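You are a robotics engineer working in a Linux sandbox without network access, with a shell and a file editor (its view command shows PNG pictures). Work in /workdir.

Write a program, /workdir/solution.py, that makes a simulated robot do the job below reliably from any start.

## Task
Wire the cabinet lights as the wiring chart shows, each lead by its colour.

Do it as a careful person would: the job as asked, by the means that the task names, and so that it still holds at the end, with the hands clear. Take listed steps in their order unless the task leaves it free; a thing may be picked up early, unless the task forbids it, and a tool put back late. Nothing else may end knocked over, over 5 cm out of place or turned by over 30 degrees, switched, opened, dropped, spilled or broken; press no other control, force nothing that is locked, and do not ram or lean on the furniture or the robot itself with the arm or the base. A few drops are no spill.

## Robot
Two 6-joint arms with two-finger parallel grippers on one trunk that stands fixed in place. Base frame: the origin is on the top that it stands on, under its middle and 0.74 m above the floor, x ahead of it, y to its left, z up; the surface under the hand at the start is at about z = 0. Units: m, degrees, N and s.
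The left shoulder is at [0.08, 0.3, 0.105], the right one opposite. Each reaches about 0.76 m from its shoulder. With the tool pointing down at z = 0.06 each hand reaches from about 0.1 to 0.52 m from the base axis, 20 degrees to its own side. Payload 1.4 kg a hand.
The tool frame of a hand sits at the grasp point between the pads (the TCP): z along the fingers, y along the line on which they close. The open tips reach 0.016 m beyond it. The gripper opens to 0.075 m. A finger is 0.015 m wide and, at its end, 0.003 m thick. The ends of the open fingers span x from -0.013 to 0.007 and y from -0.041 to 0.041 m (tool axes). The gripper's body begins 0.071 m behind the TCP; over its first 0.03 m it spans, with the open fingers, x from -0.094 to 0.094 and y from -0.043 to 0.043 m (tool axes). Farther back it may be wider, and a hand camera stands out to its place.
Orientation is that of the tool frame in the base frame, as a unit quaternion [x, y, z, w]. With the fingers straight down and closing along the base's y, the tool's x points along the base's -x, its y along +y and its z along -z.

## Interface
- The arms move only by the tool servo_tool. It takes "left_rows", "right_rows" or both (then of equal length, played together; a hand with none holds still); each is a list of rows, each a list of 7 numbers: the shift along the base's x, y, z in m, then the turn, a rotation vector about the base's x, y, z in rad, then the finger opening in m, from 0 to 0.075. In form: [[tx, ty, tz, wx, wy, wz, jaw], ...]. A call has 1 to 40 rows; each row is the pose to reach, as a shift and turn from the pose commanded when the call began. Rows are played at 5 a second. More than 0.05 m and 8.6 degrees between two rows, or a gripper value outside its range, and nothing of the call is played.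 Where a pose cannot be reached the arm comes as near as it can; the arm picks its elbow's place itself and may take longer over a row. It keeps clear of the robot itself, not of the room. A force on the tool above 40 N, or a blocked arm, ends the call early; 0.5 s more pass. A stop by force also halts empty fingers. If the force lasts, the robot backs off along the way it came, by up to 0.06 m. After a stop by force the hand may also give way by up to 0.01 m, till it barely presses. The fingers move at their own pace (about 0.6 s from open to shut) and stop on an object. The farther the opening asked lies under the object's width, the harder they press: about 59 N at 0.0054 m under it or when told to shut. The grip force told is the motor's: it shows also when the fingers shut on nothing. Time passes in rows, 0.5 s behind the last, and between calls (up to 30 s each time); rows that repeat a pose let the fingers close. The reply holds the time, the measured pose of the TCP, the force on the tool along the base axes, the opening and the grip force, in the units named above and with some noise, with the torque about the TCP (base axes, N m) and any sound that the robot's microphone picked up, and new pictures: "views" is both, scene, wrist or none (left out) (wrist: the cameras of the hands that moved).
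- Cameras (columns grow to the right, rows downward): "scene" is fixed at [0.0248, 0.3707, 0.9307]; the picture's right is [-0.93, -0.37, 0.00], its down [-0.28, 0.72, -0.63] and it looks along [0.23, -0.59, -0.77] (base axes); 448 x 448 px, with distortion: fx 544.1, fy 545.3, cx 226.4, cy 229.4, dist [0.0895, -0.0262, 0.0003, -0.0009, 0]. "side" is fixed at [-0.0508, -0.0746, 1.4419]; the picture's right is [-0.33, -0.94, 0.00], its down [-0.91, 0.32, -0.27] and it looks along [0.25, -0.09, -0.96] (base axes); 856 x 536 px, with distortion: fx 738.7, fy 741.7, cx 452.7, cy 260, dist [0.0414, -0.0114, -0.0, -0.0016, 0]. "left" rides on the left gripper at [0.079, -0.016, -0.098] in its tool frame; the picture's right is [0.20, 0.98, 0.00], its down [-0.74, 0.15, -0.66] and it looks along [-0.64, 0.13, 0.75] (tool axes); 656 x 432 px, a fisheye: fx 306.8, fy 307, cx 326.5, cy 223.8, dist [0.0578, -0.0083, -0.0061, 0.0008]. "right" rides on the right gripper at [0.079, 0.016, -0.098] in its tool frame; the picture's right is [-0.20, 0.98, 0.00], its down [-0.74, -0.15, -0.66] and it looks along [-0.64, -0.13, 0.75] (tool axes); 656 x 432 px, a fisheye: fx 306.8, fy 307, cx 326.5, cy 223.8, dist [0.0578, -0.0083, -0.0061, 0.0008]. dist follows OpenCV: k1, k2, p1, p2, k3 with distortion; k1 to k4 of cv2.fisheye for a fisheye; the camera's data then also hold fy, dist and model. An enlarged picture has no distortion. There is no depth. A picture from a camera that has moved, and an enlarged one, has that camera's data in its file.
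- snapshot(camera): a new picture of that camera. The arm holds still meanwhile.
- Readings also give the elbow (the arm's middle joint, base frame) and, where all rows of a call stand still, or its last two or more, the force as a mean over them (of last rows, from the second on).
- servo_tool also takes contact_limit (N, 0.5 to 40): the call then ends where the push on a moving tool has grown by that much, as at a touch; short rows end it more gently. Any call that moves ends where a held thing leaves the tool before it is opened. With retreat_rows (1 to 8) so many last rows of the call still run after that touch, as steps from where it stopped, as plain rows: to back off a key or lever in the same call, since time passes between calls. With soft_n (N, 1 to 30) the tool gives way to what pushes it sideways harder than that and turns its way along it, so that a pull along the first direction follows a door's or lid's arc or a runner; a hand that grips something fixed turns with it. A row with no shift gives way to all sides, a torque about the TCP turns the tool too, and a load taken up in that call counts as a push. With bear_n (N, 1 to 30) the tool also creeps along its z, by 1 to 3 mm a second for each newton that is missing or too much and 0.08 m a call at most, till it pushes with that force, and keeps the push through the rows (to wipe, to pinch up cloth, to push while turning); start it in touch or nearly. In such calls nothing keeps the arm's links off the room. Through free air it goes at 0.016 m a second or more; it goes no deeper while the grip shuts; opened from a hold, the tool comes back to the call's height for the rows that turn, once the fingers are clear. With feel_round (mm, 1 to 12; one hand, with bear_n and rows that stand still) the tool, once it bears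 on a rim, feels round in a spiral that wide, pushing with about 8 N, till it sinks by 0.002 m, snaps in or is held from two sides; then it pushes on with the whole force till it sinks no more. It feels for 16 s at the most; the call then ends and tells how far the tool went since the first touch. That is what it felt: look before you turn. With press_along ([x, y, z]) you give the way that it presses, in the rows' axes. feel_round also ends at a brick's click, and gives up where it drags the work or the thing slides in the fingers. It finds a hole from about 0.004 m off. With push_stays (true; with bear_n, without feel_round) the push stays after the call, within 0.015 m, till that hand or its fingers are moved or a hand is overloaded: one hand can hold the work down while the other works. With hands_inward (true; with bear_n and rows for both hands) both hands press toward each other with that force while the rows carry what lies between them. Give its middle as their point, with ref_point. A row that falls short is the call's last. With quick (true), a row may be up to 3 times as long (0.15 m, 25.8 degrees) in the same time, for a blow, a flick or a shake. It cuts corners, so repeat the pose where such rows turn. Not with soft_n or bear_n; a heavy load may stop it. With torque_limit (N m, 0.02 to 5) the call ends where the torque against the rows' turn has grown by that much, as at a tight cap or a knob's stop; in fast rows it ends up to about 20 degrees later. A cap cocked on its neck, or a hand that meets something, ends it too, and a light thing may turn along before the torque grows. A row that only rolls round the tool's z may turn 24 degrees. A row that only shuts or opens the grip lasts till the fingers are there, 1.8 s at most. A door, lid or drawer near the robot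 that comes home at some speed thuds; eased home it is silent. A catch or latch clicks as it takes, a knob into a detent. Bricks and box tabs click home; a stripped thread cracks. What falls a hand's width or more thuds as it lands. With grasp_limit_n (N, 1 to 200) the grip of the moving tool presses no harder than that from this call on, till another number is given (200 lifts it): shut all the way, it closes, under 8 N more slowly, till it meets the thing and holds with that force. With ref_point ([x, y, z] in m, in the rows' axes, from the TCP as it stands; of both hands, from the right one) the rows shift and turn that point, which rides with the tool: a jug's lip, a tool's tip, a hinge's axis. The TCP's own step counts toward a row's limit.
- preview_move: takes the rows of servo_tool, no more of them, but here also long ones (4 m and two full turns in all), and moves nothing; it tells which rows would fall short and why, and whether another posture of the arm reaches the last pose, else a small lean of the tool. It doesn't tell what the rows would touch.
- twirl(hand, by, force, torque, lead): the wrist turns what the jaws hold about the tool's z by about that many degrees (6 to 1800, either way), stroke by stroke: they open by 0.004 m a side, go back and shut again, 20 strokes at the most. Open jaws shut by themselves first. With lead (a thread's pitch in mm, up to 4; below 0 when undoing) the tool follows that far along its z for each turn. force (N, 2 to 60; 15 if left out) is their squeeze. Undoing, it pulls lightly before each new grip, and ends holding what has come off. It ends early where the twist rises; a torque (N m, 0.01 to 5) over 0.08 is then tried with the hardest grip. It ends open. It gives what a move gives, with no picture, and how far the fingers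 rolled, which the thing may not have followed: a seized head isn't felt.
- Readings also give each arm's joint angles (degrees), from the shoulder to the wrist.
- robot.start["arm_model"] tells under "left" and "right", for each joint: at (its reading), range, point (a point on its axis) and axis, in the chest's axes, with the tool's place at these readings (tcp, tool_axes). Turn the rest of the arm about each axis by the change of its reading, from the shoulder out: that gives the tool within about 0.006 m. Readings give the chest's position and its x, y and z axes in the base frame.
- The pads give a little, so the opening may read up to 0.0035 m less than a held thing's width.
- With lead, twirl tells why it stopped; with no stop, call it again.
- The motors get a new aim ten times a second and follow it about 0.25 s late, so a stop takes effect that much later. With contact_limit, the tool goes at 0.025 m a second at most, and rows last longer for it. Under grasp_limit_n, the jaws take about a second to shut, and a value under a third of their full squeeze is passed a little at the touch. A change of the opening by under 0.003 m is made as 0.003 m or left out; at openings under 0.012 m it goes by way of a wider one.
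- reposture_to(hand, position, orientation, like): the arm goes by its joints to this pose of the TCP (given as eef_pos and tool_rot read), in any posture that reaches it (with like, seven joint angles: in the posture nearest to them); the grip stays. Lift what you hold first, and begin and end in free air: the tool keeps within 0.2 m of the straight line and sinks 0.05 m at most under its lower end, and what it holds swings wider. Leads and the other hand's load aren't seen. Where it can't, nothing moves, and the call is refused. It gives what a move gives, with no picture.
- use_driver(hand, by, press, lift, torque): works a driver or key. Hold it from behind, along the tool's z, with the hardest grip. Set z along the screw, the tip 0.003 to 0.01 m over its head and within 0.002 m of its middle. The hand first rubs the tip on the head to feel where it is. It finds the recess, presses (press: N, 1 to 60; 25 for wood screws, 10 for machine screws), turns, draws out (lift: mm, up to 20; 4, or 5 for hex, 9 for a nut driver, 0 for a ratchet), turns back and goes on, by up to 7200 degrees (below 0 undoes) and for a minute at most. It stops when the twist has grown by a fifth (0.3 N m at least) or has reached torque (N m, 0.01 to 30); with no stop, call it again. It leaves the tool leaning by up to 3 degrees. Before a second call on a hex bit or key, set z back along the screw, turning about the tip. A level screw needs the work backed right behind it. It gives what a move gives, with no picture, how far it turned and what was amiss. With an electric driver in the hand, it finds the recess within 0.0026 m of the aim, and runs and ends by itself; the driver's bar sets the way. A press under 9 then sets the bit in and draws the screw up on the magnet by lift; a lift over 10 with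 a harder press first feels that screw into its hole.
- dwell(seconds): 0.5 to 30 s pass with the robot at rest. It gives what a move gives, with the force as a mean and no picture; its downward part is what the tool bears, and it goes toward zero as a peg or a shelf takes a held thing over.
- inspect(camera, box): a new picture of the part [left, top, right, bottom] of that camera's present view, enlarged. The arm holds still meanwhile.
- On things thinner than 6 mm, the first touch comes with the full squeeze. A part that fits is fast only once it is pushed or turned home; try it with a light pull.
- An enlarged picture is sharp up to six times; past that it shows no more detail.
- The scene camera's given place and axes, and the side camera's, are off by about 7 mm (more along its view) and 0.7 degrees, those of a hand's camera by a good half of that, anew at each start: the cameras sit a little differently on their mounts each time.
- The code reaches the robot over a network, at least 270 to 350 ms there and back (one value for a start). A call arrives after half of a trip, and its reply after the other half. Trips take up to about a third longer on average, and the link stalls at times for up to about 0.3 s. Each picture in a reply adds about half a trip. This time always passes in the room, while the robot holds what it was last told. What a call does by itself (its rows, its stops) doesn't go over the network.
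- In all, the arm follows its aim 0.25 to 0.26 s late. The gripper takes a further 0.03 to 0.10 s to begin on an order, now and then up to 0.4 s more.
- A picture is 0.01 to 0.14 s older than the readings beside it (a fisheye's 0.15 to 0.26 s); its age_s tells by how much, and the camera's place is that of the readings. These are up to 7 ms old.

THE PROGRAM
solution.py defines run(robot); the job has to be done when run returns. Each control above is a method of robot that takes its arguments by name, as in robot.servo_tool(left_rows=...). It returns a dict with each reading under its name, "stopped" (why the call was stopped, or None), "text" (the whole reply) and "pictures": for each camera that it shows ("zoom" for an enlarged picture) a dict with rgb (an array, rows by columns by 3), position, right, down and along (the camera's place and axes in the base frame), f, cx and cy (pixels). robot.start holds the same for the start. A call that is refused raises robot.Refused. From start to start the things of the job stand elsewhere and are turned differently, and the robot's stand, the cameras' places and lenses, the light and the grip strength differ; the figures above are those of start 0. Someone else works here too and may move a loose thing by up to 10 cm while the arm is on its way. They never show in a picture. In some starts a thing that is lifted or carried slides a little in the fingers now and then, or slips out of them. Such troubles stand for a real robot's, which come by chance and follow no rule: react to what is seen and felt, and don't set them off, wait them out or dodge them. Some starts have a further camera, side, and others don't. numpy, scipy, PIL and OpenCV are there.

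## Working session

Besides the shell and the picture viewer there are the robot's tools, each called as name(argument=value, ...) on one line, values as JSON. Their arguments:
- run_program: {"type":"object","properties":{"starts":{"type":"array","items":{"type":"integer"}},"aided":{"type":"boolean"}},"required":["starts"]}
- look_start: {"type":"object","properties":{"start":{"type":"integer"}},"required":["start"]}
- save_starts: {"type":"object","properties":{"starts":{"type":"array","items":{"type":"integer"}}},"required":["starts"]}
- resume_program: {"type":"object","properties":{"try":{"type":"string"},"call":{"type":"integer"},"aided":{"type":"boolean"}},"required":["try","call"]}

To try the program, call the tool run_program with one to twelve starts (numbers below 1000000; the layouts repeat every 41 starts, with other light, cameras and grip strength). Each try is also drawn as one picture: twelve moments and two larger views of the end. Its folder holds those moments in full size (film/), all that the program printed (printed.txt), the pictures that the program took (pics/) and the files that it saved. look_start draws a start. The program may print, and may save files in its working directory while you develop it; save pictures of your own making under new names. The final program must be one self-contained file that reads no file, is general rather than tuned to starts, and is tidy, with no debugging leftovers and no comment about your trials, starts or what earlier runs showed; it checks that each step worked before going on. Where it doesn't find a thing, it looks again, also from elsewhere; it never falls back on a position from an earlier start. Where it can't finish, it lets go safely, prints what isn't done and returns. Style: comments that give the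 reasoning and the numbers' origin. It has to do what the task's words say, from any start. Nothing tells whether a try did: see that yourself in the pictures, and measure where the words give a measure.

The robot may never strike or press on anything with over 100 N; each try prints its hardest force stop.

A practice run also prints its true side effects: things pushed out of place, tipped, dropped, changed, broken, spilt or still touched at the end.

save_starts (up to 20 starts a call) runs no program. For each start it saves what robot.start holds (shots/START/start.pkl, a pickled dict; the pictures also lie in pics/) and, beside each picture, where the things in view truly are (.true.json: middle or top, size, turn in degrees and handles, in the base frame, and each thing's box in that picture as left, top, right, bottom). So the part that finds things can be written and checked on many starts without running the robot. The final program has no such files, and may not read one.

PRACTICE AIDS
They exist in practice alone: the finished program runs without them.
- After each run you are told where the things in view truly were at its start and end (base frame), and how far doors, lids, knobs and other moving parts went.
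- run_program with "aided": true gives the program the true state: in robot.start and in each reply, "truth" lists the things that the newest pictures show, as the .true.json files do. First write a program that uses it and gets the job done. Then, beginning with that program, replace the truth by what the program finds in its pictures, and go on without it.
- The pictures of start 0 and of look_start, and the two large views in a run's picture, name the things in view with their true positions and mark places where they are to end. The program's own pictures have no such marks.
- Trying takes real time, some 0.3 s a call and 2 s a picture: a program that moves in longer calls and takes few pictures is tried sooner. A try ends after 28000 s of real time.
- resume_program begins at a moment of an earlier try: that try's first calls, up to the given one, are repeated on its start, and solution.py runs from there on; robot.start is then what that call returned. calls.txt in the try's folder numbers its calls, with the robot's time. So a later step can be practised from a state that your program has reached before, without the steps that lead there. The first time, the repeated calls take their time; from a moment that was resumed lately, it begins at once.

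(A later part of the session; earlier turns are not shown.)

```bash
cd /workdir; cat parts/p0*.py parts/p6*.py
```

```text
"""Wire the cabinet lights: plug each lead into the sockets that the chart gives."""
from collections import Counter, namedtuple
from contextlib import contextmanager, suppress
from itertools import islice, product

import cv2
import numpy as np
from scipy.ndimage import map_coordinates, minimum_filter1d, uniform_filter1d
from scipy.spatial.transform import Rotation

MM = 0.001
DEG = np.pi / 180
X, Y, Z = np.eye(3)
HANDS = ("left", "right")



# ---------------------------------------------------------------------------
# Moving and looking
# ---------------------------------------------------------------------------

WIDE_OPEN = 0.075
FULL_SQUEEZE = 200  # N, which lifts the limit
LIGHT_SQUEEZE = 10  # holds a lead, but lets it slide before it pulls a plug out, and wedges nothing


class Setback(Exception):
    """A step that did not work. The job lets go, takes stock and goes on."""


def joint_turns(jacobian, step):
    """The joint turns that make a small step of the tool."""
    weight = np.array([1, 1, 1, 0.2, 0.2, 0.2])
    jacobian = weight[:, None] * jacobian
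    return np.linalg.solve(jacobian.T @ jacobian + 1e-6 * np.eye(6), jacobian.T @ (weight * step))


class Arm:
    """One arm. Poses given to it and by it are true ones in the rail's frame."""

    # Each joint is a spring with friction. The stiffness (N m/rad) is the read torque over the
    # joint's lag; the slack is a little less than the lag that it keeps at the end of a free move.
    STIFFNESS = np.array([240, 240, 240, 20, 10, 10])
    SLACK = np.array([0.05, 0.23, 0.2, 0.5, 0.42, 0.47]) * DEG
    DEAD = np.array([0.05, 0.36, 0.08]) * DEG  # what the stiff joints lose of a small step when they turn back

    def __init__(self, robot, calibration, hand, sounds):
        self.robot, self.calibration, self.hand = robot, calibration, hand
        self.sounds = sounds  # counts of what has been heard, kept for both arms together
        self.chain = calibration.chains[hand]
        self.note(robot.start)
        self.aim = self.read  # the pose last commanded, from which rows count
        self.jaw, self.squeeze = WIDE_OPEN, FULL_SQUEEZE
        self.play = np.zeros(6)  # what the last look showed beyond the calibration

    def call(self, control, **arguments):
        try:
            reply = getattr(self.robot, control)(**arguments)
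        except self.robot.Refused as refusal:
            raise Setback(f"the robot refused a step: {refusal}") from refusal
        self.sounds.update({word: str(reply.get("heard")).count(word) for word in ("snap", "pop")})
        extra = [l for l in reply["text"].split("\n") if not l.startswith(("time", "left_", "right_", "left j", "right j", "chest", "stops so"))]  #D
        if extra and (control == "servo_tool" or reply.get("heard")): print("  text", self.robot.n, " | ".join(extra)[:200])  #D
        return reply

    def note(self, reply):
        self.read = read_pose(reply, self.hand)
        self.angles = np.array(reply[self.hand + "_joint angles"])[Chain.JOINTS] * DEG
        self.opening = reply[self.hand + "_grip_width"]
        self.force = np.linalg.norm(reply[self.hand + "_wrist_force"])

    def pose(self):
        return self.calibration.true_pose(self.hand, self.read, self.angles)[0].moved(self.play)

    def shoulder(self):
        return self.calibration.rail().inverse()(self.chain.points[0])

    def reaches(self, *targets, spare=4 * DEG):
        """Whether the poses are in reach, with every joint that far from its stops."""
        angles = None
        for target in targets:
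            _, angles, reached = self.calibration.reading_for(self.hand, target, angles)
            if not reached or min((angles - self.chain.low).min(), (self.chain.high - angles).min()) < spare:
                return False
        return True

    def can_pass(self, *targets):
        """Whether the robot would go through these poses: it also knows where it is in its own way."""
        if not self.reaches(*targets, spare=2 * DEG):
            return False
        goals = [self.calibration.reading_for(self.hand, target)[0] for target in targets]
        rows = [[*map(float, self.aim.step_to(goal)), self.jaw] for goal in goals]
        text = self.call("preview_move", **{self.hand + "_rows": rows})["text"]
        if "every row is in reach" not in text: print("  preview", self.robot.n, text[:160].replace("\n", " "))  #D
        return "every row is in reach" in text

    def play_rows(self, steps):
        """Plays steps (shift and turn from the commanded pose, base frame) as rows. False if one fell short."""
        reply = self.call("servo_tool", grasp_limit_n=self.squeeze,
                          **{self.hand + "_rows": [[*map(float, step), self.jaw] for step in steps]})
        self.note(reply)
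        short = "out of reach" in reply["text"]
        self.aim = self.read if reply["stopped"] or short else self.aim.moved(steps[-1])
        if reply["stopped"]:
            raise Setback(f"the {self.hand} arm was {reply['stopped']}")
        return not short

    def lag(self):
        """How far each joint is behind its command."""
        return joint_turns(self.chain.forward(self.angles)[2], self.read.step_to(self.aim))

    def mend_aim(self, lag):
        """The commanded pose is never told, and counting steps drifts; but in free air it is within the slack."""
        self.aim = self.read.moved(self.chain.forward(self.angles)[2] @ np.clip(lag, -self.SLACK, self.SLACK))

    def move(self, *targets, pace=0.035):
        """Goes through the poses in free air, on straight lines; pace is m a row."""
        goals, angles = [], self.angles
        for target in targets:
            goal, angles, _ = self.calibration.reading_for(self.hand, target, angles)
            goals.append(goal)
        self.play = np.zeros(6)
        for _ in range(3):
            poses = self.path(goals, pace)
            while poses:
                steps = [self.aim.step_to(pose) for pose in poses[:40]]
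                far = [i for i, step in enumerate(steps) if np.linalg.norm(step[3:]) > 2.5]  # no half turn in one call
                steps = steps[:far[0]] if far else steps
                poses = poses[len(steps):] if self.play_rows(steps) else []
            goals, miss = goals[-1:], self.read.step_to(goals[-1])
            there = np.linalg.norm(miss[:3]) < 7 * MM and np.linalg.norm(miss[3:]) < 3 * DEG  # twice the slack
            if not there: print("  missed", self.robot.n, mm(miss[:3]), dg(miss[3:]), self.force)  #D
            if not there and self.force > 8:  # more than friction: a lead has caught, and must not be pulled
                self.play_rows(np.outer(np.linspace(0.1, 1, 10), self.aim.step_to(self.read)))
                break
            self.mend_aim(self.lag())
            if there:
                return
        raise Setback(f"the {self.hand} arm did not get there")

    def path(self, goals, pace):
        """Readings along the way to these readings, easing into and out of each leg."""
        poses, last, angles = [], self.aim, self.angles
        for goal in goals:
            # The heading turns the way that the wrist allows: never past the robot's own shoulder.
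            before, after = self.facing(last), self.facing(goal)
            tilt = rotvec(rot(Z * (before - after)) @ goal.R @ last.R.T)
            turn = abs(after - before) + np.linalg.norm(tilt)
            rows = int(np.ceil(1.25 * max(np.linalg.norm(goal.t - last.t) / pace, turn / (6 * DEG)) + 0.5))
            for share in np.arange(1, rows + 1) / rows:
                share -= 0.25 * np.sin(2 * np.pi * share) / (2 * np.pi)
                R = rot(Z * (after - before) * share) @ rot(tilt * share) @ last.R
                pose = Pose(last.t + share * (goal.t - last.t), R)
                angles, reached = self.chain.solve(pose, angles, spare=1.5 * DEG)
                poses.append(pose if reached else Pose(pose.t, self.chain.forward(angles)[0].R))  # leans as it must
            last = goal
        return poses + [last] * 2  # rows at rest, so that a picture taken next is not of the way there

    def facing(self, read):
        """A reading's heading, within half a turn of the way from the shoulder to it."""
        outward = np.arctan2(*(read.t - self.chain.points[0])[1::-1])
        return outward + wrap(heading_of(read) - outward)

    def guide(self, target, push=np.zeros(3), point=np.zeros(3), rows=2):
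        """Goes to a near pose while pushing (N) with a point of the tool.

        Each joint is told to go past its goal by its slack and by what it will yield under the
        push. Pushing by a plain shift would instead bend the soft wrist back and tilt the hand.
        """
        rail = self.calibration.rail().R
        tool, _, jacobian = self.chain.forward(self.angles)
        load = jacobian.T @ np.r_[rail @ push, np.cross(tool.R @ point, rail @ push)]
        step = (self.pose().step_to(target).reshape(2, 3) @ rail.T).ravel()
        beyond = np.clip(3 * joint_turns(jacobian, step), -self.SLACK, self.SLACK) + load / self.STIFFNESS
        end = self.aim.step_to(self.read.moved(step + jacobian @ beyond))
        rows = int(max(rows, np.linalg.norm(end[:3]) / 0.01, np.linalg.norm(end[3:]) / 0.07))
        self.play_rows([end * min(row / rows, 1) for row in range(1, rows + 3)])

    def nudge(self, shift, point):
        """Shifts a point of the tool a little, slowly, by the three stiff joints alone."""
        tool, _, jacobian = self.chain.forward(self.angles)
        motion = jacobian[:3, :3] + np.cross(jacobian[3:, :3].T, tool.R @ point).T
        turns = np.r_[np.linalg.solve(motion, self.calibration.rail().R @ shift), 0, 0, 0]
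        before, lag = self.read, self.lag()
        turns[:3] += np.clip(3 * turns[:3], -self.DEAD, self.DEAD) * (turns[:3] * lag[:3] < 0)
        step = jacobian @ turns
        rows = 1 + int(np.linalg.norm(shift) / (1.5 * MM))
        self.play_rows([step * min(row / rows, 1) for row in range(1, rows + 3)])
        # A joint that has turned stands at the far end of its slack.
        turned = joint_turns(jacobian, before.step_to(self.read)) * (turns != 0)
        self.mend_aim(np.where(np.abs(turned) > 0.12 * DEG, np.sign(turned), self.lag()))

    def glide(self, target, point, way, halts, within):
        """Brings a point of the tool along way to where it is at the near target; gives what is left.

        A joint that turns back has to cross its slack blindly. So the point only ever goes on, from
        halt to halt (mm short of the target), and what is amiss to the sides is mended on the way.
        Each step scatters by some 0.7 mm, so what counts as near (mm) grows with the steps taken.
        """
        for steps, halt in enumerate(halts):
            left = target(point) - self.pose()(point)
            print("  glide", self.robot.n, mm(left))  #D
            if np.all(np.abs(left) < (np.array(within) + 0.08 * steps) * MM):
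                return left
            self.nudge(left - way * min(halt * MM, left @ way - 0.2 * MM), point)
        print("  glide end", self.robot.n, mm(target(point) - self.pose()(point)))  #D
        return target(point) - self.pose()(point)

    def set_jaw(self, opening, squeeze=FULL_SQUEEZE):
        self.jaw, self.squeeze = opening, squeeze
        self.play_rows([np.zeros(6)])

    def take(self, about=None, size=None):
        """A new picture: the whole view, or size pixels of it round a point in the tool's frame, enlarged."""
        if about is None:
            picture = Picture(self.call("snapshot", camera=self.hand)["pictures"][self.hand])
        else:
            wide = Picture(self.robot.start["pictures"][self.hand])
            wide.pose = self.calibration.mount(self.hand)
            limit = np.array(wide.rgb.shape[1::-1]) - size / 2
            middle = np.clip(wide.project(about), size / 2, limit)
            box = [int(round(v)) for v in (*(middle - size / 2), *(middle + size / 2))]
            picture = Picture(self.call("inspect", camera=self.hand, box=box)["pictures"]["zoom"])
        self.read = picture.pose @ self.calibration.mounts[self.hand].inverse()
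        picture.n = self.robot.n  #D
        return picture

    def sight(self, pictures, play):
        """Places pictures from this pose by the rail in them. Gives what the calibration can learn from, or None."""
        calibration = self.calibration
        tool, effect = calibration.true_pose(self.hand, self.read, self.angles)
        camera = tool @ calibration.mount(self.hand)
        part = calibration.part[self.hand].start + 12
        margin = 0.015 + 12 * np.sqrt(calibration.spread[part + 1, part + 1])  # wider while the mount is unsure
        for picture in pictures:
            picture.pose = camera
            blank_out_hand(picture, tool, self.opening, margin)
        prior = effect @ calibration.spread @ effect.T + np.diag(play ** 2)
        step, posterior, agreement = fit_outline(RAIL, pictures, camera, tool.t, prior)
        # True fits agree with 0.65 to 0.95 of the outline; fits on the wrong edges stay under 0.45.
        seen = agreement > 0.5 and step @ np.linalg.solve(prior, step) < 60
        if not seen: print("  UNSEEN", self.robot.n, self.hand, round(agreement, 2), round(step @ np.linalg.solve(prior, step), 1))  #D
        for picture in pictures:
            picture.pose = camera.moved(step, tool.t) if seen else camera
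        return (effect, prior, step, posterior) if seen else None

    def locate(self, *pictures):
        """Places pictures from this pose by the rail in them, and learns from it. True if the rail was seen."""
        lesson = self.sight(pictures, self.calibration.PLAY)
        self.play = np.zeros(6)
        if lesson:
            self.calibration.learn(*lesson)
            self.play = self.pose().step_to(pictures[0].pose @ self.calibration.mount(self.hand).inverse())
        return bool(lesson)

    def pose_under_load(self):
        """The true pose, from a picture: under a push the links bend by 0.3 mm a newton, which no reading shows."""
        picture = self.take()
        if not self.sight([picture], np.array([3 * MM, 1.5 * MM, 1.5 * MM] + [0.7 * DEG] * 3)):
            raise Setback("the rail is not to be seen")
        return picture.pose @ self.calibration.mount(self.hand).inverse()
```

```bash
cd /workdir; cat parts/p8*.py
```

```text
# ---------------------------------------------------------------------------
# What is where
# ---------------------------------------------------------------------------

SURE = 0.67  # a plug in plain view scores more than this; crossed cables and shadows less
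CLEAN = 0.08  # a cable across the strips beside a plug covers 0.1 to 0.3 of them


class Bench:
    """The arms, and what their cameras have shown of the sockets and of the table."""

    def __init__(self, robot):
        self.robot = robot
        self.calibration = Calibration(robot.start)
        self.sounds = Counter()
        self.arms = [Arm(robot, self.calibration, hand, self.sounds) for hand in HANDS]
        self.working = list(self.arms)  # the arms that are not parked
        self.unchecked = list(self.arms)  # the arms whose camera has not yet been set by its fingertips
        self.rail_found = False
        self.wiring = None  # socket: colour
        self.filled = set()  # the sockets that were seen to hold their plug
        self.views = []  # of the table, since anything on it was last moved
        self.looked_at = []  # the spots of those views
        self.sightings = []  # of loose plugs; older ones stay until their place is seen again
        self.failures = []  # the sightings with which a step went wrong

    def prepare(self):
        """Finds the rail, looks over the table before it, and reads the chart."""
        if not self.rail_found:
            self.find_rail()
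            self.rail_found = True
        for k, y in enumerate((0.33, 0.11, -0.11, -0.33)):
            for x in (-0.13, -0.24)[::(-1) ** k]:
                self.look_at((x, y))
        self.read_chart()

    def find_rail(self):
        """Places the rail where both hands' cameras agree on it: one alone may be fooled by a small part of it."""
        for outlook in (None, (0.35, 0.21, 0.2), (0.28, 0.18, 0.22), (0.33, 0.27, 0.24)):
            pictures = []
            for arm in self.arms:
                if outlook:
                    place = np.array(outlook) * [1, np.sign(arm.chain.points[0][1]), 1]
                    arm.move(self.calibration.rail().inverse() @ Pose(place, tool_axes(0, 10 * DEG)))
                pictures.append(arm.take() if outlook else Picture(self.robot.start["pictures"][arm.hand]))
                blank_out_hand(pictures[-1], arm.read, arm.opening, 0.04)
            for place in search_rail(pictures)[:3]:
                self.calibration.begin(place)
                if all(arm.locate(picture) for arm, picture in zip(self.arms, pictures)):
                    return
        raise Setback("the rail is not to be found")

    def read_chart(self):
        """Reads the wiring off the chart, from wherever a hand's camera sees it past the fingers."""
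        for y, lean in product((0, 0.1, -0.1, 0.2, -0.2), np.array([50, 40, 60]) * DEG):
            R = tool_axes(-np.arctan2(y, 0.43), lean)
            # The fingertips show 32 degrees off the tool's axis; they are to stand over the drawn leads.
            eye = np.array([CHART_LEADS[0] - 0.43, y, 0.185 + 0.43 / np.tan(lean + 32 * DEG)])
            arm = self.bring(Pose(eye - R @ CAMERA_PLACE, R), eye)
            if arm:
                picture = arm.take()
                picture.pose = arm.pose() @ self.calibration.mount(arm.hand)
                blank_out_hand(picture, arm.pose(), arm.opening, 0.03)
                note(self, "chart", arm, [picture])  #D
                self.wiring = read_chart(picture)
                if self.wiring:
                    return
        raise Setback("the chart is not to be read")

    def park(self, arm):
        side = np.sign(arm.chain.points[0][1])
        rest = Pose([0.3, 0.34 * side, 0.17], tool_axes(10 * DEG * side, 5 * DEG))
        arm.move(self.calibration.rail().inverse() @ rest)

    def use(self, arm):
        """Gets the other arm out of this one's way."""
        for other in self.working:
            if other is not arm:
                self.park(other)
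        self.working = [arm]

    def nearest_arms(self, point):
        """The arms by their distance from a point; the one at work is worth 5 cm."""
        return sorted(self.arms, key=lambda arm: np.linalg.norm(arm.shoulder() - point) - 0.05 * (arm in self.working))

    def bring(self, pose, spot, arms=None):
        """Brings an open hand to a pose for a look, of the arms nearest to a spot; gives that arm, or None."""
        for arm in arms or self.nearest_arms(spot):
            if arm.reaches(pose, spare=2 * DEG):
                self.use(arm)
                if arm.can_pass(pose):
                    arm.jaw = WIDE_OPEN
                    arm.move(pose)
                    return arm
        return None

    def hover_over(self, spot):
        """Brings a hand's camera over a spot; gives that arm, or None if neither reaches."""
        spot = np.r_[spot[:2], 0]
        for height, lean, share in ((0.23, 0, 0), (0.23, 0, 0.5), (0.23, 10, 0.5), (0.2, 0, 0.5), (0.2, 10, 1),
                                    (0.2, 20, 1), (0.2, 30, 1), (0.23, -15, 1)):
            for arm in self.nearest_arms(spot):
                R = tool_axes(share * np.arctan2(*(spot - arm.shoulder())[1::-1]), lean * DEG)
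                sight = R @ rot(-Y * 18 * DEG) @ Z  # the middle of what the fingers leave free of the picture
                if self.bring(Pose(spot + sight * height / sight[2] - R @ CAMERA_PLACE, R), spot, [arm]):
                    if arm in self.unchecked and self.calibration.learn_fingertips(
                            arm.hand, arm.take(FINGER_TIP, 220), arm.opening):
                        self.unchecked.remove(arm)
                    return arm
        return None

    def look_at(self, spot):
        """Looks at the table round a spot, unless that has just been done. True if it did."""
        if any(np.linalg.norm(np.subtract(spot[:2], other)) < 0.05 for other in self.looked_at):
            return False
        self.looked_at.append(spot[:2])
        self.sightings = [old for old in self.sightings
                          if old.view in self.views or np.linalg.norm(old.pose.t[:2] - spot[:2]) > 0.05]
        arm = self.hover_over(spot)
        if arm:
            picture = arm.take()
            arm.locate(picture)
            self.add_view(picture)
            note(self, "survey", arm, [picture])  #D
        return bool(arm)

    def add_view(self, picture):
        for socket in self.filled:
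            picture.blank_out(seated(socket)(PLUG_SHAPE[::2]), 0.01)
        view = TableView(picture)
        self.views.append(view)
        self.sightings = [old for old in self.sightings if old.view in self.views or not view.shows(old.pose)]
        self.sightings += [new for colour in COLOURS for new in view.find_plugs(colour) if self.on_mat(new.pose.t)]

    def on_mat(self, point):
        """Whether a plug can lie there: the mat ends 18 cm beyond the board's ends, and the robot stands on it."""
        return (abs(point[1]) < BOARD_END * MM + 0.13
                and min(np.linalg.norm((arm.shoulder() - point)[:2]) for arm in self.arms) > 0.1)

    def forget_views(self):
        self.views, self.looked_at = [], []

    def sockets_of(self, colour):
        """A lead's sockets, the left one first."""
        return [socket for socket in self.wiring if self.wiring[socket] == colour]

    def open_sockets(self, colour):
        return [socket for socket in self.sockets_of(colour) if socket not in self.filled]

    def latched(self):
        """How many plugs are home by their sounds: one snaps as it latches, and pops if it is pulled out."""
        return self.sounds["snap"] - self.sounds["pop"]

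    def tether(self, colour, point):
        """How far a point is from the socket in which a lead's one plug sits; 0 if none does."""
        return max([np.linalg.norm(point - socket_place(socket))
                    for socket in self.filled.intersection(self.sockets_of(colour))], default=0)

    @contextmanager
    def attempt(self, sighting, place):
        """Keeps the books on a step that takes a plug to a place on the table, or (None) off it."""
        self.failures.append(sighting)
        yield
        self.failures.pop()
        self.sightings = [one for one in self.sightings if one.colour != sighting.colour or not overlap(one.pose, sighting.pose)]
        if place:
            self.sightings.append(sighting._replace(pose=place))

    def tries(self, sighting):
        return sum(old.colour == sighting.colour and overlap(old.pose, sighting.pose) for old in self.failures)

    def loose(self, colour, fresh=False):
        """The likeliest sightings of a lead's loose plugs, as many as there can be."""
        def merit(one):
            return (one.score - 0.1 * self.tries(one) - 0.15 * (one.view not in self.views)
                    - 0.2 * max(one.view.slant(one.pose.t) - 1.3, 0))

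        found = [one for one in self.sightings if one.colour == colour and (one.view in self.views or not fresh)
                 and self.tether(colour, one.pose.t) < LEAD_LENGTH + 0.06]
        return distinct(sorted(found, key=merit, reverse=True))[:len(self.open_sockets(colour))]

    def find(self, colour):
        """A lead's loose plugs, each newly seen from above: looked for where they were, then farther and farther off."""
        wanted, places = len(self.open_sockets(colour)), [socket_place(socket) for socket in self.sockets_of(colour)]
        known = [one.pose.t for one in self.loose(colour)] or places
        spots = [(x, y) for x in (-0.09, -0.19, -0.27) for y in np.arange(-0.54, 0.55, 0.18)]
        spots.sort(key=lambda spot: np.linalg.norm(spot - np.mean(known, 0)[:2]) + 0.5 * abs(spot[0] + 0.13))
        spots = [spot for spot in spots if self.tether(colour, np.r_[spot, 0]) < LEAD_LENGTH + 0.06]
        searched = 0
        for spot in spots:
            for _ in range(3):
                unclear = [one for one in self.loose(colour) if one.view not in self.views
                           or one.view.slant(one.pose.t) > 1.45 or one.score < SURE]
                if not any(self.look_at(one.pose(PLUG_NECK)) for one in unclear):
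                    break
            found = self.loose(colour, fresh=True)
            sure = [one for one in found if one.score > SURE]
            if len(sure) == wanted or (sure and searched >= 2) or (found and searched >= 4):
                break
            searched += self.look_at(spot)
        return self.loose(colour, fresh=True)

    def clutter(self, frame, radius, jaw):
        """How much lies where the fingers would come down on both sides of a frame, in the steepest view of it."""
        for view in sorted(self.views, key=lambda view: view.slant(frame.t)):
            share, seen = view.beside(frame, radius, jaw / 2 + 5 * MM)
            if seen > 0.7:
                return share
        return 2 * CLEAN

    def best_view(self, point):
        """The steepest of the views that show a point."""
        return min(self.views, key=lambda view: view.slant(point) - 9 * view.read(view.seen, point[None])[0])

    def trace(self, sighting, wary=True):
        """A lead's trace from a plug on, from view to view; and where other leads lie over it."""
        plug, view, crossings, known = at_height(sighting.pose, 0), sighting.view, [], 0
        frames = [plug.shifted(-(3 + 5 * k) * MM * plug.R[:, 0]) for k in range(ON_PLUG)]
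        while True:
            frames = view.follow(sighting.colour, frames)
            crossings += [(k, other) for k, other in view.crossings(sighting.colour, frames, wary) if k >= known]
            if len(frames) == known or view not in self.views:
                return frames, crossings
            view, known = self.best_view(frames[-1](-15 * MM * X)), len(frames)

    def company(self, colour, frame):
        """The other leads that touch a cable at a frame or lie within a finger's breadth."""
        view = self.best_view(frame.t)
        shares = view.shares(frame, range(-10, 11, 2), range(-14, 15))
        # A cable along the patch covers 0.15 of it; a grey haze lies round all colours.
        return [other for other in COLOURS if other != colour and shares[other] > (0.1 if other == "grey" else 0.04)]

    def crowding(self, colour, points):
        """The share of these places on the table that is covered; a lead's own cable counts half, the unseen a little."""
        seen = sum(view.read(view.seen, points) for view in self.views)
        covered = sum(view.read(view.covered, points) - 0.5 * view.read(view.maps[colour], points) for view in self.views)
        return np.mean((covered + 0.001) / (seen + 0.01))

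    def check(self, *sockets):
        """Looks from above at sockets; gives for each how far its plug stands out, or None if it is empty."""
        middle = np.mean([socket_place(socket) for socket in sockets], 0)
        # The fingers hide what lies more than 4 cm beyond the spot.
        for ahead, inward in ((-0.025, 0), (0, 0), (-0.05, 0), (-0.025, 0.08), (-0.05, 0.14)):
            arm = self.hover_over(middle + ahead * X - inward * np.sign(middle[1]) * Y)
            if not arm:
                continue
            wide = arm.take()
            close = [arm.take(arm.pose().inverse()(seated(socket)(PLUG_MIDDLE)), 140) for socket in sockets]
            if arm.locate(wide, *close) and all(picture.sees(picture.project(seated(socket)(PlugModel.BODY))).mean() > 0.8
                                                for socket, picture in zip(sockets, close)):
                break
            print("  check hidden", self.robot.n, sockets, ahead)  #D
        else:
            raise Setback(f"{sockets[0]} is not to be seen")
        gaps = {}
        for socket, picture in zip(sockets, close):
            plug, agreement = fit_plug(None, [picture, wide], seated(socket),
                                       [3 * MM, 0.5 * MM, 0.4 * MM, 1e-4, 2 * DEG, 2 * DEG], PLUG_TIP)
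            # The outline agrees by 0.55 to 0.95 where a plug is, and by less than 0.25 where none is.
            gaps[socket] = -plug.t[0] if agreement > 0.35 else None
            (self.filled.discard if gaps[socket] is None else self.filled.add)(socket)
            print("  check", self.robot.n, socket, round(agreement, 2), mm(plug.t - socket_place(socket)), dg(rotvec(plug.R)), held_truth(self, socket))  #D
        note(self, "check", arm, [wide, *close], self.wiring[socket], plug)  #D
        self.add_view(wide)
        return gaps
```

```bash
cd /workdir; cat dev/t55.py; python dev/t55.py 026 027 | tail -60; ls runs | tail -20
```

```text
import re,glob,sys,pickle,numpy as np,collections
np.set_printoptions(suppress=True,precision=2,linewidth=200)
groups=collections.defaultdict(list)
for d in sorted(sum((glob.glob(f'runs/{b}_start*') for b in sys.argv[1:]),[])):
    f=open(d+'/log.pkl','rb'); R=[]
    while True:
        try: n,k,o=pickle.load(f)
        except Exception: break
        h='left' if 'left_rows' in k else 'right'
        R.append((o.get(h+'_wrist_force'),o.get(h+'_wrist_torque')))
    cur=[]
    for l in open(d+'/out.txt'):
        if l.startswith('  push'):
            w=l.split(); t=re.findall(r'T\((.*?)\)',l); v=[float(x) for x in re.search(r'\[(.*?)\]',l)[1].split()]
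            T=[float(x) for x in t[0].replace(';',' ').split()] if t else [np.nan]*5
            cur.append([float(w[2]),float(w[3]),v[0],v[2],T[0],T[4],R[int(w[1])][0][0],R[int(w[1])][0][2],R[int(w[1])][1][1]])
        if l.startswith('  relax'):
            c=np.array(cur); cur=[]
            if len(c)<3: continue
            c[:,4]-=c[1,4]; ok=l.split()[2]=='True'
            g=f'ok{len(c)}' if ok else 'tilt' if c[4,5]>92.5 else 'deep'
            if len(c)==9 or ok: groups[g].append(c)
for g,v in groups.items():
    print(g,len(v),' force rise x z Tx tilt fx fz ty'); print(np.nanmean(v,0)); print('  sd ty',np.nanstd(v,0)[:,8],'sd fz',np.nanstd(v,0)[:,7],'sd x',np.nanstd(v,0)[:,2])
tilt 19  force rise x z Tx tilt fx fz ty
[[  5.     0.     3.7    0.56  -2.47  91.05  -5.11  -1.02   0.05]
 [ 11.     0.     7.37   0.69   0.    90.89 -10.51   1.25   0.05]
 [ 16.     0.     9.91   0.12   1.53  91.42 -16.16   4.79   0.  ]
 [ 20.     0.    11.34  -2.04   1.95  95.79 -20.97   9.7   -0.  ]
 [ 23.     0.    12.19  -2.91   2.11  97.68 -21.73  12.01   0.12]
 [ 20.     3.    11.98  -1.79   2.16  97.84 -19.96  -1.25   0.14]
 [ 23.     6.    12.62  -1.58   2.11  97.58 -21.27  -1.08   0.17]
 [ 20.    -3.    11.76  -4.34   2.16 100.58 -16.69  14.33   0.14]
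 [ 23.    -6.    12.92  -7.77   2.32 107.95 -20.05  17.69   0.18]]
  sd ty [0.05 0.07 0.08 0.07 0.09 0.04 0.07 0.06 0.07] sd fz [1.87 2.6  1.74 2.28 2.61 2.02 3.41 2.39 3.84] sd x [0.9  1.03 1.   1.24 1.52 1.41 1.38 1.34 1.26]
ok3 39  force rise x z Tx tilt fx fz ty
[[  5.     0.     4.93   0.86  -2.79  89.28  -6.03  -1.23   0.06]
 [ 11.     0.     9.49   0.95   0.    89.18 -12.14   0.14   0.06]
 [ 16.     0.    16.03   0.75   5.54  89.67 -17.53   3.    -0.01]]
  sd ty [0.04 0.06 0.1 ] sd fz [2.03 2.05 1.87] sd x [0.94 1.22 1.44]
deep 6  force rise x z Tx tilt fx fz ty
[[  5.     0.     5.7    1.17  -2.5   89.    -7.78  -2.08   0.05]
 [ 11.     0.    10.37   1.15   0.    89.   -12.83  -0.27   0.07]
 [ 16.     0.    14.22   1.02   2.17  88.83 -16.28   4.62  -0.05]
 [ 20.     0.    15.9    0.32   2.33  88.33 -26.2    7.33  -0.26]
 [ 23.     0.    17.37  -0.03   2.5   88.17 -30.72  10.35  -0.39]
 [ 20.     1.    16.65   0.62   2.5   88.   -24.72   8.57  -0.35]
 [ 23.     2.    17.27   0.35   2.33  87.83 -23.83  13.03  -0.24]
 [ 20.    -1.    16.45   0.2    2.33  87.83 -21.85  11.63  -0.16]
 [ 23.    -2.    17.22  -0.38   2.5   87.83 -29.12  12.75  -0.26]]
  sd ty [0.04 0.03 0.08 0.12 0.05 0.13 0.14 0.1  0.12] sd fz [1.07 1.42 2.84 1.26 2.38 4.75 8.82 6.99 8.41] sd x [1.31 2.24 2.47 2.65 2.08 2.06 2.33 1.87 1.94]
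ok4 90  force rise x z Tx tilt fx fz ty
[[  5.     0.     4.37   0.79  -2.51  89.16  -5.4   -1.32   0.06]
 [ 11.     0.     8.16   0.97   0.    89.12 -11.22  -0.35   0.07]
 [ 16.     0.    11.     0.7    1.78  88.91 -16.33   4.35  -0.  ]
 [ 20.     0.    15.97  -0.     6.21  90.06 -21.02   9.15  -0.06]]
  sd ty [0.06 0.07 0.07 0.11] sd fz [1.73 1.75 1.96 2.52] sd x [0.84 1.09 1.34 1.34]
ok9 1  force rise x z Tx tilt fx fz ty
[[  5.     0.     5.4    0.    -5.    88.    -4.5    4.4   -0.05]
 [ 11.     0.    11.6    0.3    0.    89.   -14.2    0.6   -0.01]
 [ 16.     0.    16.8    0.1    3.    88.   -19.8    3.3   -0.15]
 [ 20.     0.    18.9   -0.5    3.    88.   -26.7    8.1   -0.24]
 [ 23.     0.    20.    -1.2    3.    87.   -32.9   13.7   -0.43]
 [ 20.    -3.    19.1   -1.1    3.    88.   -29.4   12.    -0.48]
 [ 23.    -6.    19.9   -2.3    3.    88.   -32.4   18.3   -0.54]
 [ 20.     3.    19.1    0.     3.    87.   -25.7    9.    -0.44]
 [ 23.     6.    20.     0.3    3.    87.   -21.3   11.6   -0.06]]
  sd ty [0. 0. 0. 0. 0. 0. 0. 0. 0.] sd fz [0. 0. 0. 0. 0. 0. 0. 0. 0.] sd x [0. 0. 0. 0. 0. 0. 0. 0. 0.]
ok6 2  force rise x z Tx tilt fx fz ty
[[  5.     0.     3.05   1.7   -2.5   91.    -7.55  -1.35   0.04]
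 [ 11.     0.     6.55   0.25   0.    90.    -8.65  -1.4    0.11]
 [ 16.     0.     9.3    0.25   2.    90.   -12.15   0.15   0.11]
 [ 20.     0.    11.    -0.1    3.    89.   -20.15   3.15   0.03]
 [ 23.     0.    11.5   -0.65   3.    89.5  -17.7    9.3    0.17]
 [ 20.     3.    14.7    0.55   6.    90.5  -15.3   -0.5    0.05]]
  sd ty [0.06 0.03 0.06 0.02 0.01 0.1 ] sd fz [1.75 2.1  0.95 0.45 1.1  1.2 ] sd x [0.45 0.15 0.1  0.2  0.2  0.2 ]
025_start34
025_start4
025_start9
026_start10
026_start11
026_start13
026_start17
026_start19
026_start2
026_start4
026_start8
027_start19
027_start20
027_start21
027_start22
027_start23
027_start24
027_start26
027_start27
027_start28
```

```bash
cd /workdir; cat dev/t53.py; python dev/t53.py 026 027 | tail -50; cat parts/p4*.py | sed -n 120,260p
```

```text
import re,glob,sys,numpy as np,collections
rows=[]
vec=lambda l:[[float(x) for x in g.split()] for g in re.findall(r'\[(.*?)\]',l)]
for f in sorted(sum((glob.glob(f'runs/{b}_start*/out.txt') for b in sys.argv[1:]),[])):
    cur=None; slide=0
    for l in open(f):
        if l.startswith('plug in'):
            m=re.match(r'plug in (\d+) (\w+) \[.*?\] (.*) (left|right) ([\d.]+)',l); base=dict(run=f.split('/')[1],col=m[2],sock=m[3],arm=m[4],lean=m[5]); slide=0;att=0
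        if l.startswith('press again'): cur=None
        if l.startswith('  held'):
            v=vec(l); slide+=v[1][0]; att+=1; cur=dict(base,att=att,n=l.split()[1],slide=round(slide,1),pitch=v[2][1],pushes=[],load=None)
        if l.startswith('  push') and cur: cur['pushes'].append((float(l.split()[2]),0,vec(l),re.findall(r'T\((.*?)\)',l)))
        if l.startswith('  load') and cur: cur['load']=vec(l)[0]
        if l.startswith('  relax') and cur: cur['ok']=l.split()[2]=='True'; rows.append(cur); cur=None
ent=[r for r in rows if len(r['pushes'])>2 or r['ok']]
print(len(rows),'entered',len(ent),'ok',sum(r['ok'] for r in rows))
print('pushes till snap',collections.Counter(len(r['pushes']) for r in ent if r['ok']))
by=collections.defaultdict(list)
for r in rows: by[r['sock'],r['arm']].append(len(r['pushes']) if r['ok'] else 'X' if r in ent else '-')
for k in sorted(by): print(k,''.join(map(str,by[k])))
for r in ent:
    if not r['ok'] or len(r['pushes'])>5: print(r['run'],r['n'],r['sock'],r['arm'],r['lean'],'att',r['att'],'slide',r['slide'],'pitch',r['pitch'],'load',r['load'],r['ok'],len(r['pushes']),[p[3][0] if p[3] else None for p in r['pushes'][1:5:3]],r['pushes'][4][2] if len(r['pushes'])>4 else '')
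print()
def T(p): 
    return [float(x) for x in p[3][0].replace(';',' ').split()] if p[3] else None
for name,sel in (('ok16',lambda r:r['ok'] and len(r['pushes'])==3),('ok20',lambda r:r['ok'] and len(r['pushes'])==4),('fail',lambda r:len(r['pushes'])>4 and r['run']!='027_start22')):
    R=[r for r in ent if sel(r) and all(T(p) for p in r['pushes'][:5])]
    n=min(min(len(r['pushes']) for r in R),5)
    tilt=np.array([[T(p)[4] for p in r['pushes'][:n]] for r in R]); z=np.array([[p[2][0][2] for p in r['pushes'][:n]] for r in R]); x=np.array([[p[2][0][0] for p in r['pushes'][:n]] for r in R])
    pitch=np.array([[p[2][1][1] for p in r['pushes'][:n]] for r in R]); tx=np.array([[T(p)[0]-T(r['pushes'][1])[0] for p in r['pushes'][:n]] for r in R])
    print(name,len(R)); print(' tilt',tilt.mean(0).round(1),tilt.std(0).round(1)); print(' z',z.mean(0).round(1),z.std(0).round(1)); print(' x',x.mean(0).round(1),x.std(0).round(1)); print(' pitch',pitch.mean(0).round(1),pitch.std(0).round(1)); print(' tx',tx.mean(0).round(1))
    print(' tilt at 11',sorted(collections.Counter(tilt[:,1]).items())); print(' tilt at 16',[(int(a),b) for a,b in sorted(collections.Counter(tilt[:,2]).items())]); print(' load z',np.mean([r['load'][2] for r in R]).round(2),'x',np.mean([r['load'][0] for r in R]).round(2),'slide',np.mean([r['slide'] for r in R]).round(2))
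027_start19 262 SHORT BAR IN right 22.0 att 2 slide 1.9 pitch -5.0 load [4.2, 0.1, 0.2] False 9 ['-15 -4 -0.5; -89 93', '-13 -4 -3.5; -90 101'] [[10.8, 0.9, -4.5], [0.1, 0.4, 0.0]]
027_start19 440 LONG BAR IN left 22.0 att 1 slide -2.1 pitch -4.0 load [8.2, 0.5, -0.2] False 9 ['-12 -6 1.5; -89 88', '-10 -5 1.5; -91 87'] [[19.5, 6.7, -0.9], [1.9, -0.2, -0.5]]
027_start19 460 LONG BAR IN left 22.0 att 2 slide -2.1 pitch 2.9 load [8.0, 0.3, 1.0] True 9 ['-12 -6 1.5; -88 89', '-9 -5 1.5; -90 87'] [[20.0, 6.3, -1.2], [2.3, -0.4, -0.4]]
027_start20 65 SHORT BAR IN right 22.0 att 1 slide -0.1 pitch -0.2 load [4.0, 0.7, -0.2] False 9 ['-16 8 -0.5; -90 92', '-13 8 -2.5; -90 98'] [[10.8, 0.1, -2.7], [0.3, 0.5, -0.1]]
027_start20 85 SHORT BAR IN right 22.0 att 2 slide -2.2 pitch -1.8 load [4.0, 0.6, 1.3] False 9 ['-16 8 0.5; -89 91', '-12 8 -2.5; -88 98'] [[10.7, 0.8, -3.6], [0.2, 0.4, 0.2]]
027_start20 105 SHORT BAR IN right 22.0 att 3 slide -2.4 pitch -7.7 load [5.1, 0.5, -0.3] True 6 ['-15 8 1.5; -90 87', '-12 8 1.5; -90 87'] [[11.7, -0.4, -0.0], [0.2, -0.1, -0.1]]
027_start20 223 SPOT IN left 22.0 att 1 slide 1.0 pitch -0.5 load [5.5, 0.3, 0.8] False 9 ['-23 7 0.5; -91 89', '-22 7 -3.5; -92 103'] [[12.7, -0.6, -5.3], [-0.5, 0.9, -0.1]]
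027_start22 70 DIMMER OUT right 22.0 att 1 slide 1.2 pitch -1.7 load [8.3, 0.6, 1.1] False 9 ['-2 -9 1.5; -91 87', '-0 -9 2.5; -90 86'] [[19.1, -6.5, 1.0], [-2.3, -0.1, 0.4]]
027_start22 107 DIMMER OUT right 22.0 att 3 slide -0.3 pitch 0.4 load [6.3, 0.6, -0.4] False 9 ['-2 -8 0.5; -91 89', '-0 -9 1.5; -90 88'] [[17.4, -7.4, 0.8], [-2.3, -0.1, 0.1]]
027_start22 127 DIMMER OUT right 22.0 att 4 slide -0.5 pitch 1.6 load [6.1, -0.4, 0.9] False 9 ['-1 -8 0.5; -92 89', '1 -9 1.5; -90 88'] [[17.2, -7.3, -0.1], [-2.9, -0.0, 0.3]]
027_start22 146 DIMMER OUT right 22.0 att 5 slide -0.6 pitch 2.5 load [6.4, 1.9, 1.0] False 9 ['-1 -9 0.5; -91 89', '1 -9 1.5; -90 88'] [[17.9, -7.2, -0.1], [-2.3, -0.0, 0.0]]
027_start23 231 DIMMER OUT right 22.0 att 1 slide 0.5 pitch 0.4 load [5.7, 0.5, -0.9] False 9 ['-8 10 -1.5; -90 94', '-6 10 -2.5; -89 98'] [[16.8, -6.8, -2.8], [-2.1, -0.0, 0.0]]
027_start24 124 DIMMER IN right 22.0 att 1 slide 1.2 pitch -1.5 load [5.6, 0.3, -0.4] False 9 ['-1 11 -0.5; -91 92', '2 11 -1.5; -89 97'] [[14.0, -4.4, -2.4], [-1.3, 0.1, -0.1]]
027_start24 143 DIMMER IN right 22.0 att 2 slide 0.8 pitch -0.6 load [6.4, 0.2, 0.8] False 9 ['-0 11 0.5; -91 91', '1 11 -2.5; -89 99'] [[14.1, -3.9, -4.6], [-1.5, 0.6, -0.1]]
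027_start26 60 SPOT IN left 22.0 att 1 slide 2.9 pitch -0.9 load [5.5, 0.6, 0.5] False 9 ['-9 -2 0.5; -90 89', '-7 -2 -1.5; -91 96'] [[12.3, -3.6, -3.1], [-1.1, 0.4, 0.0]]
027_start26 114 DRIVER A left 22.0 att 1 slide 0.4 pitch -0.1 load [5.1, 0.4, 0.7] False 9 ['-11 -2 0.5; -90 90', '-9 -2 -1.5; -89 97'] [[11.8, -0.7, -2.3], [-0.2, 0.3, 0.1]]
027_start26 266 SHORT BAR IN right 22.0 att 1 slide 1.4 pitch -0.5 load [5.9, 0.6, 0.1] False 9 ['-7 -2 0.5; -90 90', '-5 -2 -1.5; -90 97'] [[11.8, 1.7, -3.1], [0.3, 0.6, 0.2]]
027_start26 287 SHORT BAR IN right 22.0 att 2 slide 0.2 pitch -2.0 load [5.0, 0.5, 1.0] False 9 ['-7 -1 -0.5; -89 92', '-6 -1 -2.5; -89 100'] [[10.7, 2.0, -4.2], [0.8, 0.5, 0.1]]
027_start26 308 SHORT BAR IN right 22.0 att 3 slide -0.9 pitch -7.6 load [4.2, 0.2, -2.4] True 6 ['-9 -2 -0.5; -89 93', '-6 -1 -0.5; -89 92'] [[11.3, 1.0, -1.3], [0.2, 0.1, 0.1]]
027_start28 582 SHORT BAR IN right 22.0 att 1 slide 1.3 pitch -0.8 load [5.3, 0.6, 0.2] False 9 ['-14 11 0.5; -90 90', '-12 11 -2.5; -90 99'] [[12.1, 1.0, -1.9], [-0.2, 0.3, 0.2]]
027_start28 603 SHORT BAR IN right 22.0 att 2 slide 0.5 pitch -6.7 load [4.7, 0.5, 0.8] False 9 ['-14 11 -0.5; -90 92', '-13 11 -1.5; -89 96'] [[10.7, -0.1, -2.1], [0.0, 0.0, -0.1]]
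027_start28 651 SHORT BAR IN right 22.0 att 1 slide 0.6 pitch -0.4 load [6.0, 0.5, 0.9] False 9 ['-14 11 1.5; -89 88', '-11 11 -1.5; -90 96'] [[13.5, 1.0, -1.6], [-0.0, 0.5, 0.0]]

ok16 39
 tilt [89.3 89.2 89.7] [1.1 1.4 1.5]
 z [0.9 1.  0.8] [0.5 0.4 0.5]
 x [ 4.9  9.5 16. ] [0.9 1.2 1.4]
 pitch [-0.5 -0.6 -1. ] [0.2 0.2 0.2]
 tx [-2.8  0.   5.5]
 tilt at 11 [(np.float64(87.0), 3), (np.float64(88.0), 10), (np.float64(89.0), 13), (np.float64(90.0), 7), (np.float64(91.0), 3), (np.float64(92.0), 2), (np.float64(93.0), 1)]
 tilt at 16 [(87, 2), (88, 5), (89, 13), (90, 11), (91, 3), (92, 2), (93, 3)]
 load z 0.38 x 6.55 slide 0.44
ok20 89
 tilt [89.2 89.1 88.9 90.1] [1.1 1.2 1.2 1.2]
 z [ 0.8  1.   0.7 -0. ] [0.4 0.4 0.5 0.6]
 x [ 4.4  8.2 11.  16. ] [0.8 1.1 1.3 1.3]
 pitch [-0.3 -0.5 -0.3 -0.6] [0.2 0.2 0.3 0.3]
 tx [-2.5  0.   1.8  6.2]
 tilt at 11 [(np.float64(85.0), 1), (np.float64(86.0), 2), (np.float64(87.0), 2), (np.float64(88.0), 14), (np.float64(89.0), 43), (np.float64(90.0), 18), (np.float64(91.0), 6), (np.float64(92.0), 3)]
 tilt at 16 [(86, 2), (87, 3), (88, 26), (89, 39), (90, 14), (91, 1), (92, 3), (94, 1)]
 load z 0.33 x 5.93 slide 0.56
fail 24
 tilt [90.8 90.7 91.  94.4 95.9] [1.9 1.7 1.9 3.3 4.1]
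 z [ 0.6  0.6  0.1 -1.7 -2.5] [0.6 0.6 0.7 1.1 1.3]
 x [ 3.8  7.6 10.4 11.9 12.8] [1.1 1.6 2.1 2.3 2.5]
 pitch [-0.2 -0.5 -0.2  0.2  0.3] [0.2 0.2 0.3 0.3 0.3]
 tx [-2.5  0.   1.7  2.1  2.3]
 tilt at 11 [(np.float64(87.0), 1), (np.float64(88.0), 2), (np.float64(89.0), 3), (np.float64(90.0), 5), (np.float64(91.0), 4), (np.float64(92.0), 6), (np.float64(93.0), 2), (np.float64(94.0), 1)]
 tilt at 16 [(87, 1), (88, 2), (89, 2), (90, 4), (91, 5), (92, 4), (93, 3), (94, 3)]
 load z 0.2 x 5.36 slide 0.22
        red = ramp(greyer, 0.45, 0.8)
        black, white = ramp(-lighter, 0.4, 0.7) * (1 - red), ramp(lighter, 0.15, 0.35) * (1 - red)
        fringes = cv2.dilate(np.maximum(red, np.maximum(black, white)), np.ones((3, 3)))
        tint = 1.3 * cv2.GaussianBlur(red * self.seen, (0, 0), 2.2)  # the cameras smear red onto the mat beside it
        grey = ramp(greyer - tint, 0.04, 0.12) * (1 - fringes)
        self.maps = {name: (layer * self.seen).astype(np.float32)
                     for name, layer in zip(COLOURS, (black, grey, red, white))}
        self.covered = np.max(list(self.maps.values()), 0)

    def read(self, layer, points):
        return sample(layer, (points[..., :2] / MM - self.corner)[..., ::-1])

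    def shows(self, plug):
        """Whether the view takes in all of a plug that lies there, and the mat round it."""
        return self.read(self.seen, plug(zone((-45, -20, 0), (-12, 12)))).min() > 0.5

    def slant(self, point):
        """How flat the line of sight to a point on the table is: 1 from straight above, 2 at 60 degrees."""
        return np.linalg.norm(point - self.eye) / self.eye[2]

    def beside(self, frame, radius, reach):
        """The covered share of the strips on both sides of a round thing that lies along a frame's x."""
        sight = frame.inverse()(self.eye)
        edge = radius * np.hypot(1, sight[1] / sight[2]) + 3.5 * MM  # seen aslant it is wider, and blurred
        ys = np.linspace(edge, max(reach, edge + 3 * MM), 4) / MM
        points = frame(zone(range(-12, 13, 2), np.r_[ys, -ys]))
        seen = self.read(self.seen, points).mean()
        return self.read(self.covered, points).mean() / max(seen, 0.01), seen

    def shares(self, frame, xs, ys):
        """The share of each colour in a patch (mm) of a frame."""
        return {colour: self.read(layer, frame(zone(xs, ys))).mean() for colour, layer in self.maps.items()}

    def match(self, layer, wide, middles, headings):
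        """How much like a plug the layer is at each of these places and headings: 1 at best."""
        view = np.r_[middles.mean(0), PLUG_RADIUS] - self.eye
        axis = np.c_[np.cos(headings), np.sin(headings), 0 * headings]
        across = unit(np.cross(axis, view))
        across = across - view * across[:, 2:] / view[2]  # a round thing seen aslant lies wider on the table

        def mean(image, strip):
            offsets = strip[:, :1] * axis[:, None, :2] + strip[:, 1:2] * across[:, None, :2]
            return self.read(image, middles[:, None, None] + offsets).mean(-1)

        def sides(image, strip):
            return np.array([mean(image, strip * [1, side, 1]) for side in (-1, 1)])

        tail, head = mean(wide, self.CABLE), mean(wide, -self.CABLE)
        unseen = 1 - sides(self.seen, self.BESIDE).min(0)
        return (0.7 * sides(layer, self.BODY).min(0) + 0.2 * tail - 0.3 * head - 0.2 * unseen
                + 0.1 * (mean(layer, self.SLEEVE) - mean(layer, -self.SLEEVE))
                - 0.4 * sides(layer, self.BESIDE).max(0) - 0.3 * sides(layer, self.NECK).mean(0))

    def find_plugs(self, colour):
        """The loose plugs of a colour, best first."""
        layer = self.maps[colour]
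        wide = cv2.dilate(layer, np.ones((3, 3)))  # a cable may bend away a little
        thick = cv2.GaussianBlur(layer, (0, 0), 4.5)
        grid, found = zone(range(-3, 4), range(-3, 4))[:, :2], []
        for _ in range(10):
            cell = np.array(np.unravel_index(thick.argmax(), thick.shape))
            if thick[tuple(cell)] < 0.5:
                break
            cv2.circle(thick, cell[::-1].tolist(), 18, 0, -1)
            middle, heading = (cell + self.corner) * MM, 0.0
            for gap, turns in ((2.0, np.arange(0, 360, 12)), (0.7, np.arange(-9, 10, 3))):
                middles, headings = middle + gap * grid, heading + turns * DEG
                scores = self.match(layer, wide, middles, headings)
                i, j = np.unravel_index(scores.argmax(), scores.shape)
                middle, heading = middles[i], headings[j]
            plug = lying(middle, heading)
            if scores[i, j] > 0.45 and plug(PLUG_TIP)[0] < 6 * MM:  # else it reaches into the board: a socket has it
                found.append(Sighting(colour, float(scores[i, j]), plug, self))
        return distinct(sorted(found, key=lambda sighting: -sighting.score))

    def follow(self, colour, frames):
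        """A lead's trace, carried on as far as this view shows its cable."""
        frames = list(frames)
        point, heading = frames[-1].t, heading_of(frames[-1])
        turns, ahead = np.arange(-24, 25, 4) * DEG, np.arange(2.5, 21, 2.5)[:, None, None] * MM
        while len(frames) < FULL_TRACE:
            ways = -np.c_[np.cos(heading + turns), np.sin(heading + turns), 0 * turns]
            along = self.read(self.maps[colour], point + ahead * ways)
            scores = np.maximum(along[:4].mean(0), 0.8 * along[4:].mean(0)) - 0.2 * np.abs(turns)  # on past a crossing
            if scores.max() < 0.3:
                break
            point, heading = point + 5 * MM * ways[scores.argmax()], heading + turns[scores.argmax()]
            frames.append(Pose(point, rot(Z * heading)))
        return frames

    def crossings(self, colour, frames, wary=True):
        """Where other leads lie over a traced one, as (the frame's index, their colour).

        Such a lead leaves a gap in this one's colour. To the wary, one that shows on both sides
        of the plug or just behind it counts as well: there a miss costs more than a false alarm.
        """
        found = []
        for k, frame in enumerate(frames):
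            def patch(xs, ys):
                return frame(zone(xs, ys)).reshape(len(xs), len(ys), 3)

            line, edge = patch(range(-2, 3), (-1.5, 0, 1.5)), np.interp(k, (4, 7), (10, 6.5))
            gap = (self.read(self.maps[colour], line).max(1) < 0.4) & (self.read(self.seen, line).min() > 0.5) & (k > 0)
            for other in COLOURS:
                sides = [self.read(self.maps[other], patch(range(-8, 9), side * (edge + np.arange(3)))).mean(1).max() > 0.5
                         for side in (-1, 1)]
                beside = any(sides) or (colour, other) == ("red", "grey")  # which is lost in the red's smear
                if other != colour and (gap.any() and beside or wary and k <= NEAR_PLUG and all(sides)):
                    found.append((k, other))
        return found


Sighting = namedtuple("Sighting", "colour score pose view")


def lying(middle, heading):
    """The pose of a plug on the table."""
    R = rot(Z * heading)
    return Pose(np.r_[middle[:2], PLUG_RADIUS] - R @ PLUG_MIDDLE, R)


def at_height(pose, height):
    return Pose([*pose.t[:2], height], pose.R)


def overlap(plug, other):
    """Whether two plugs would lie in each other."""
    line = np.outer(np.linspace(-30 * MM, 0, 7), X)
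    return np.linalg.norm(plug(line)[:, None] - other(line), axis=-1).min() < 8 * MM


def distinct(sightings):
    """The first sighting of each plug."""
    return [one for k, one in enumerate(sightings) if not any(overlap(one.pose, other.pose) for other in sightings[:k])]
```

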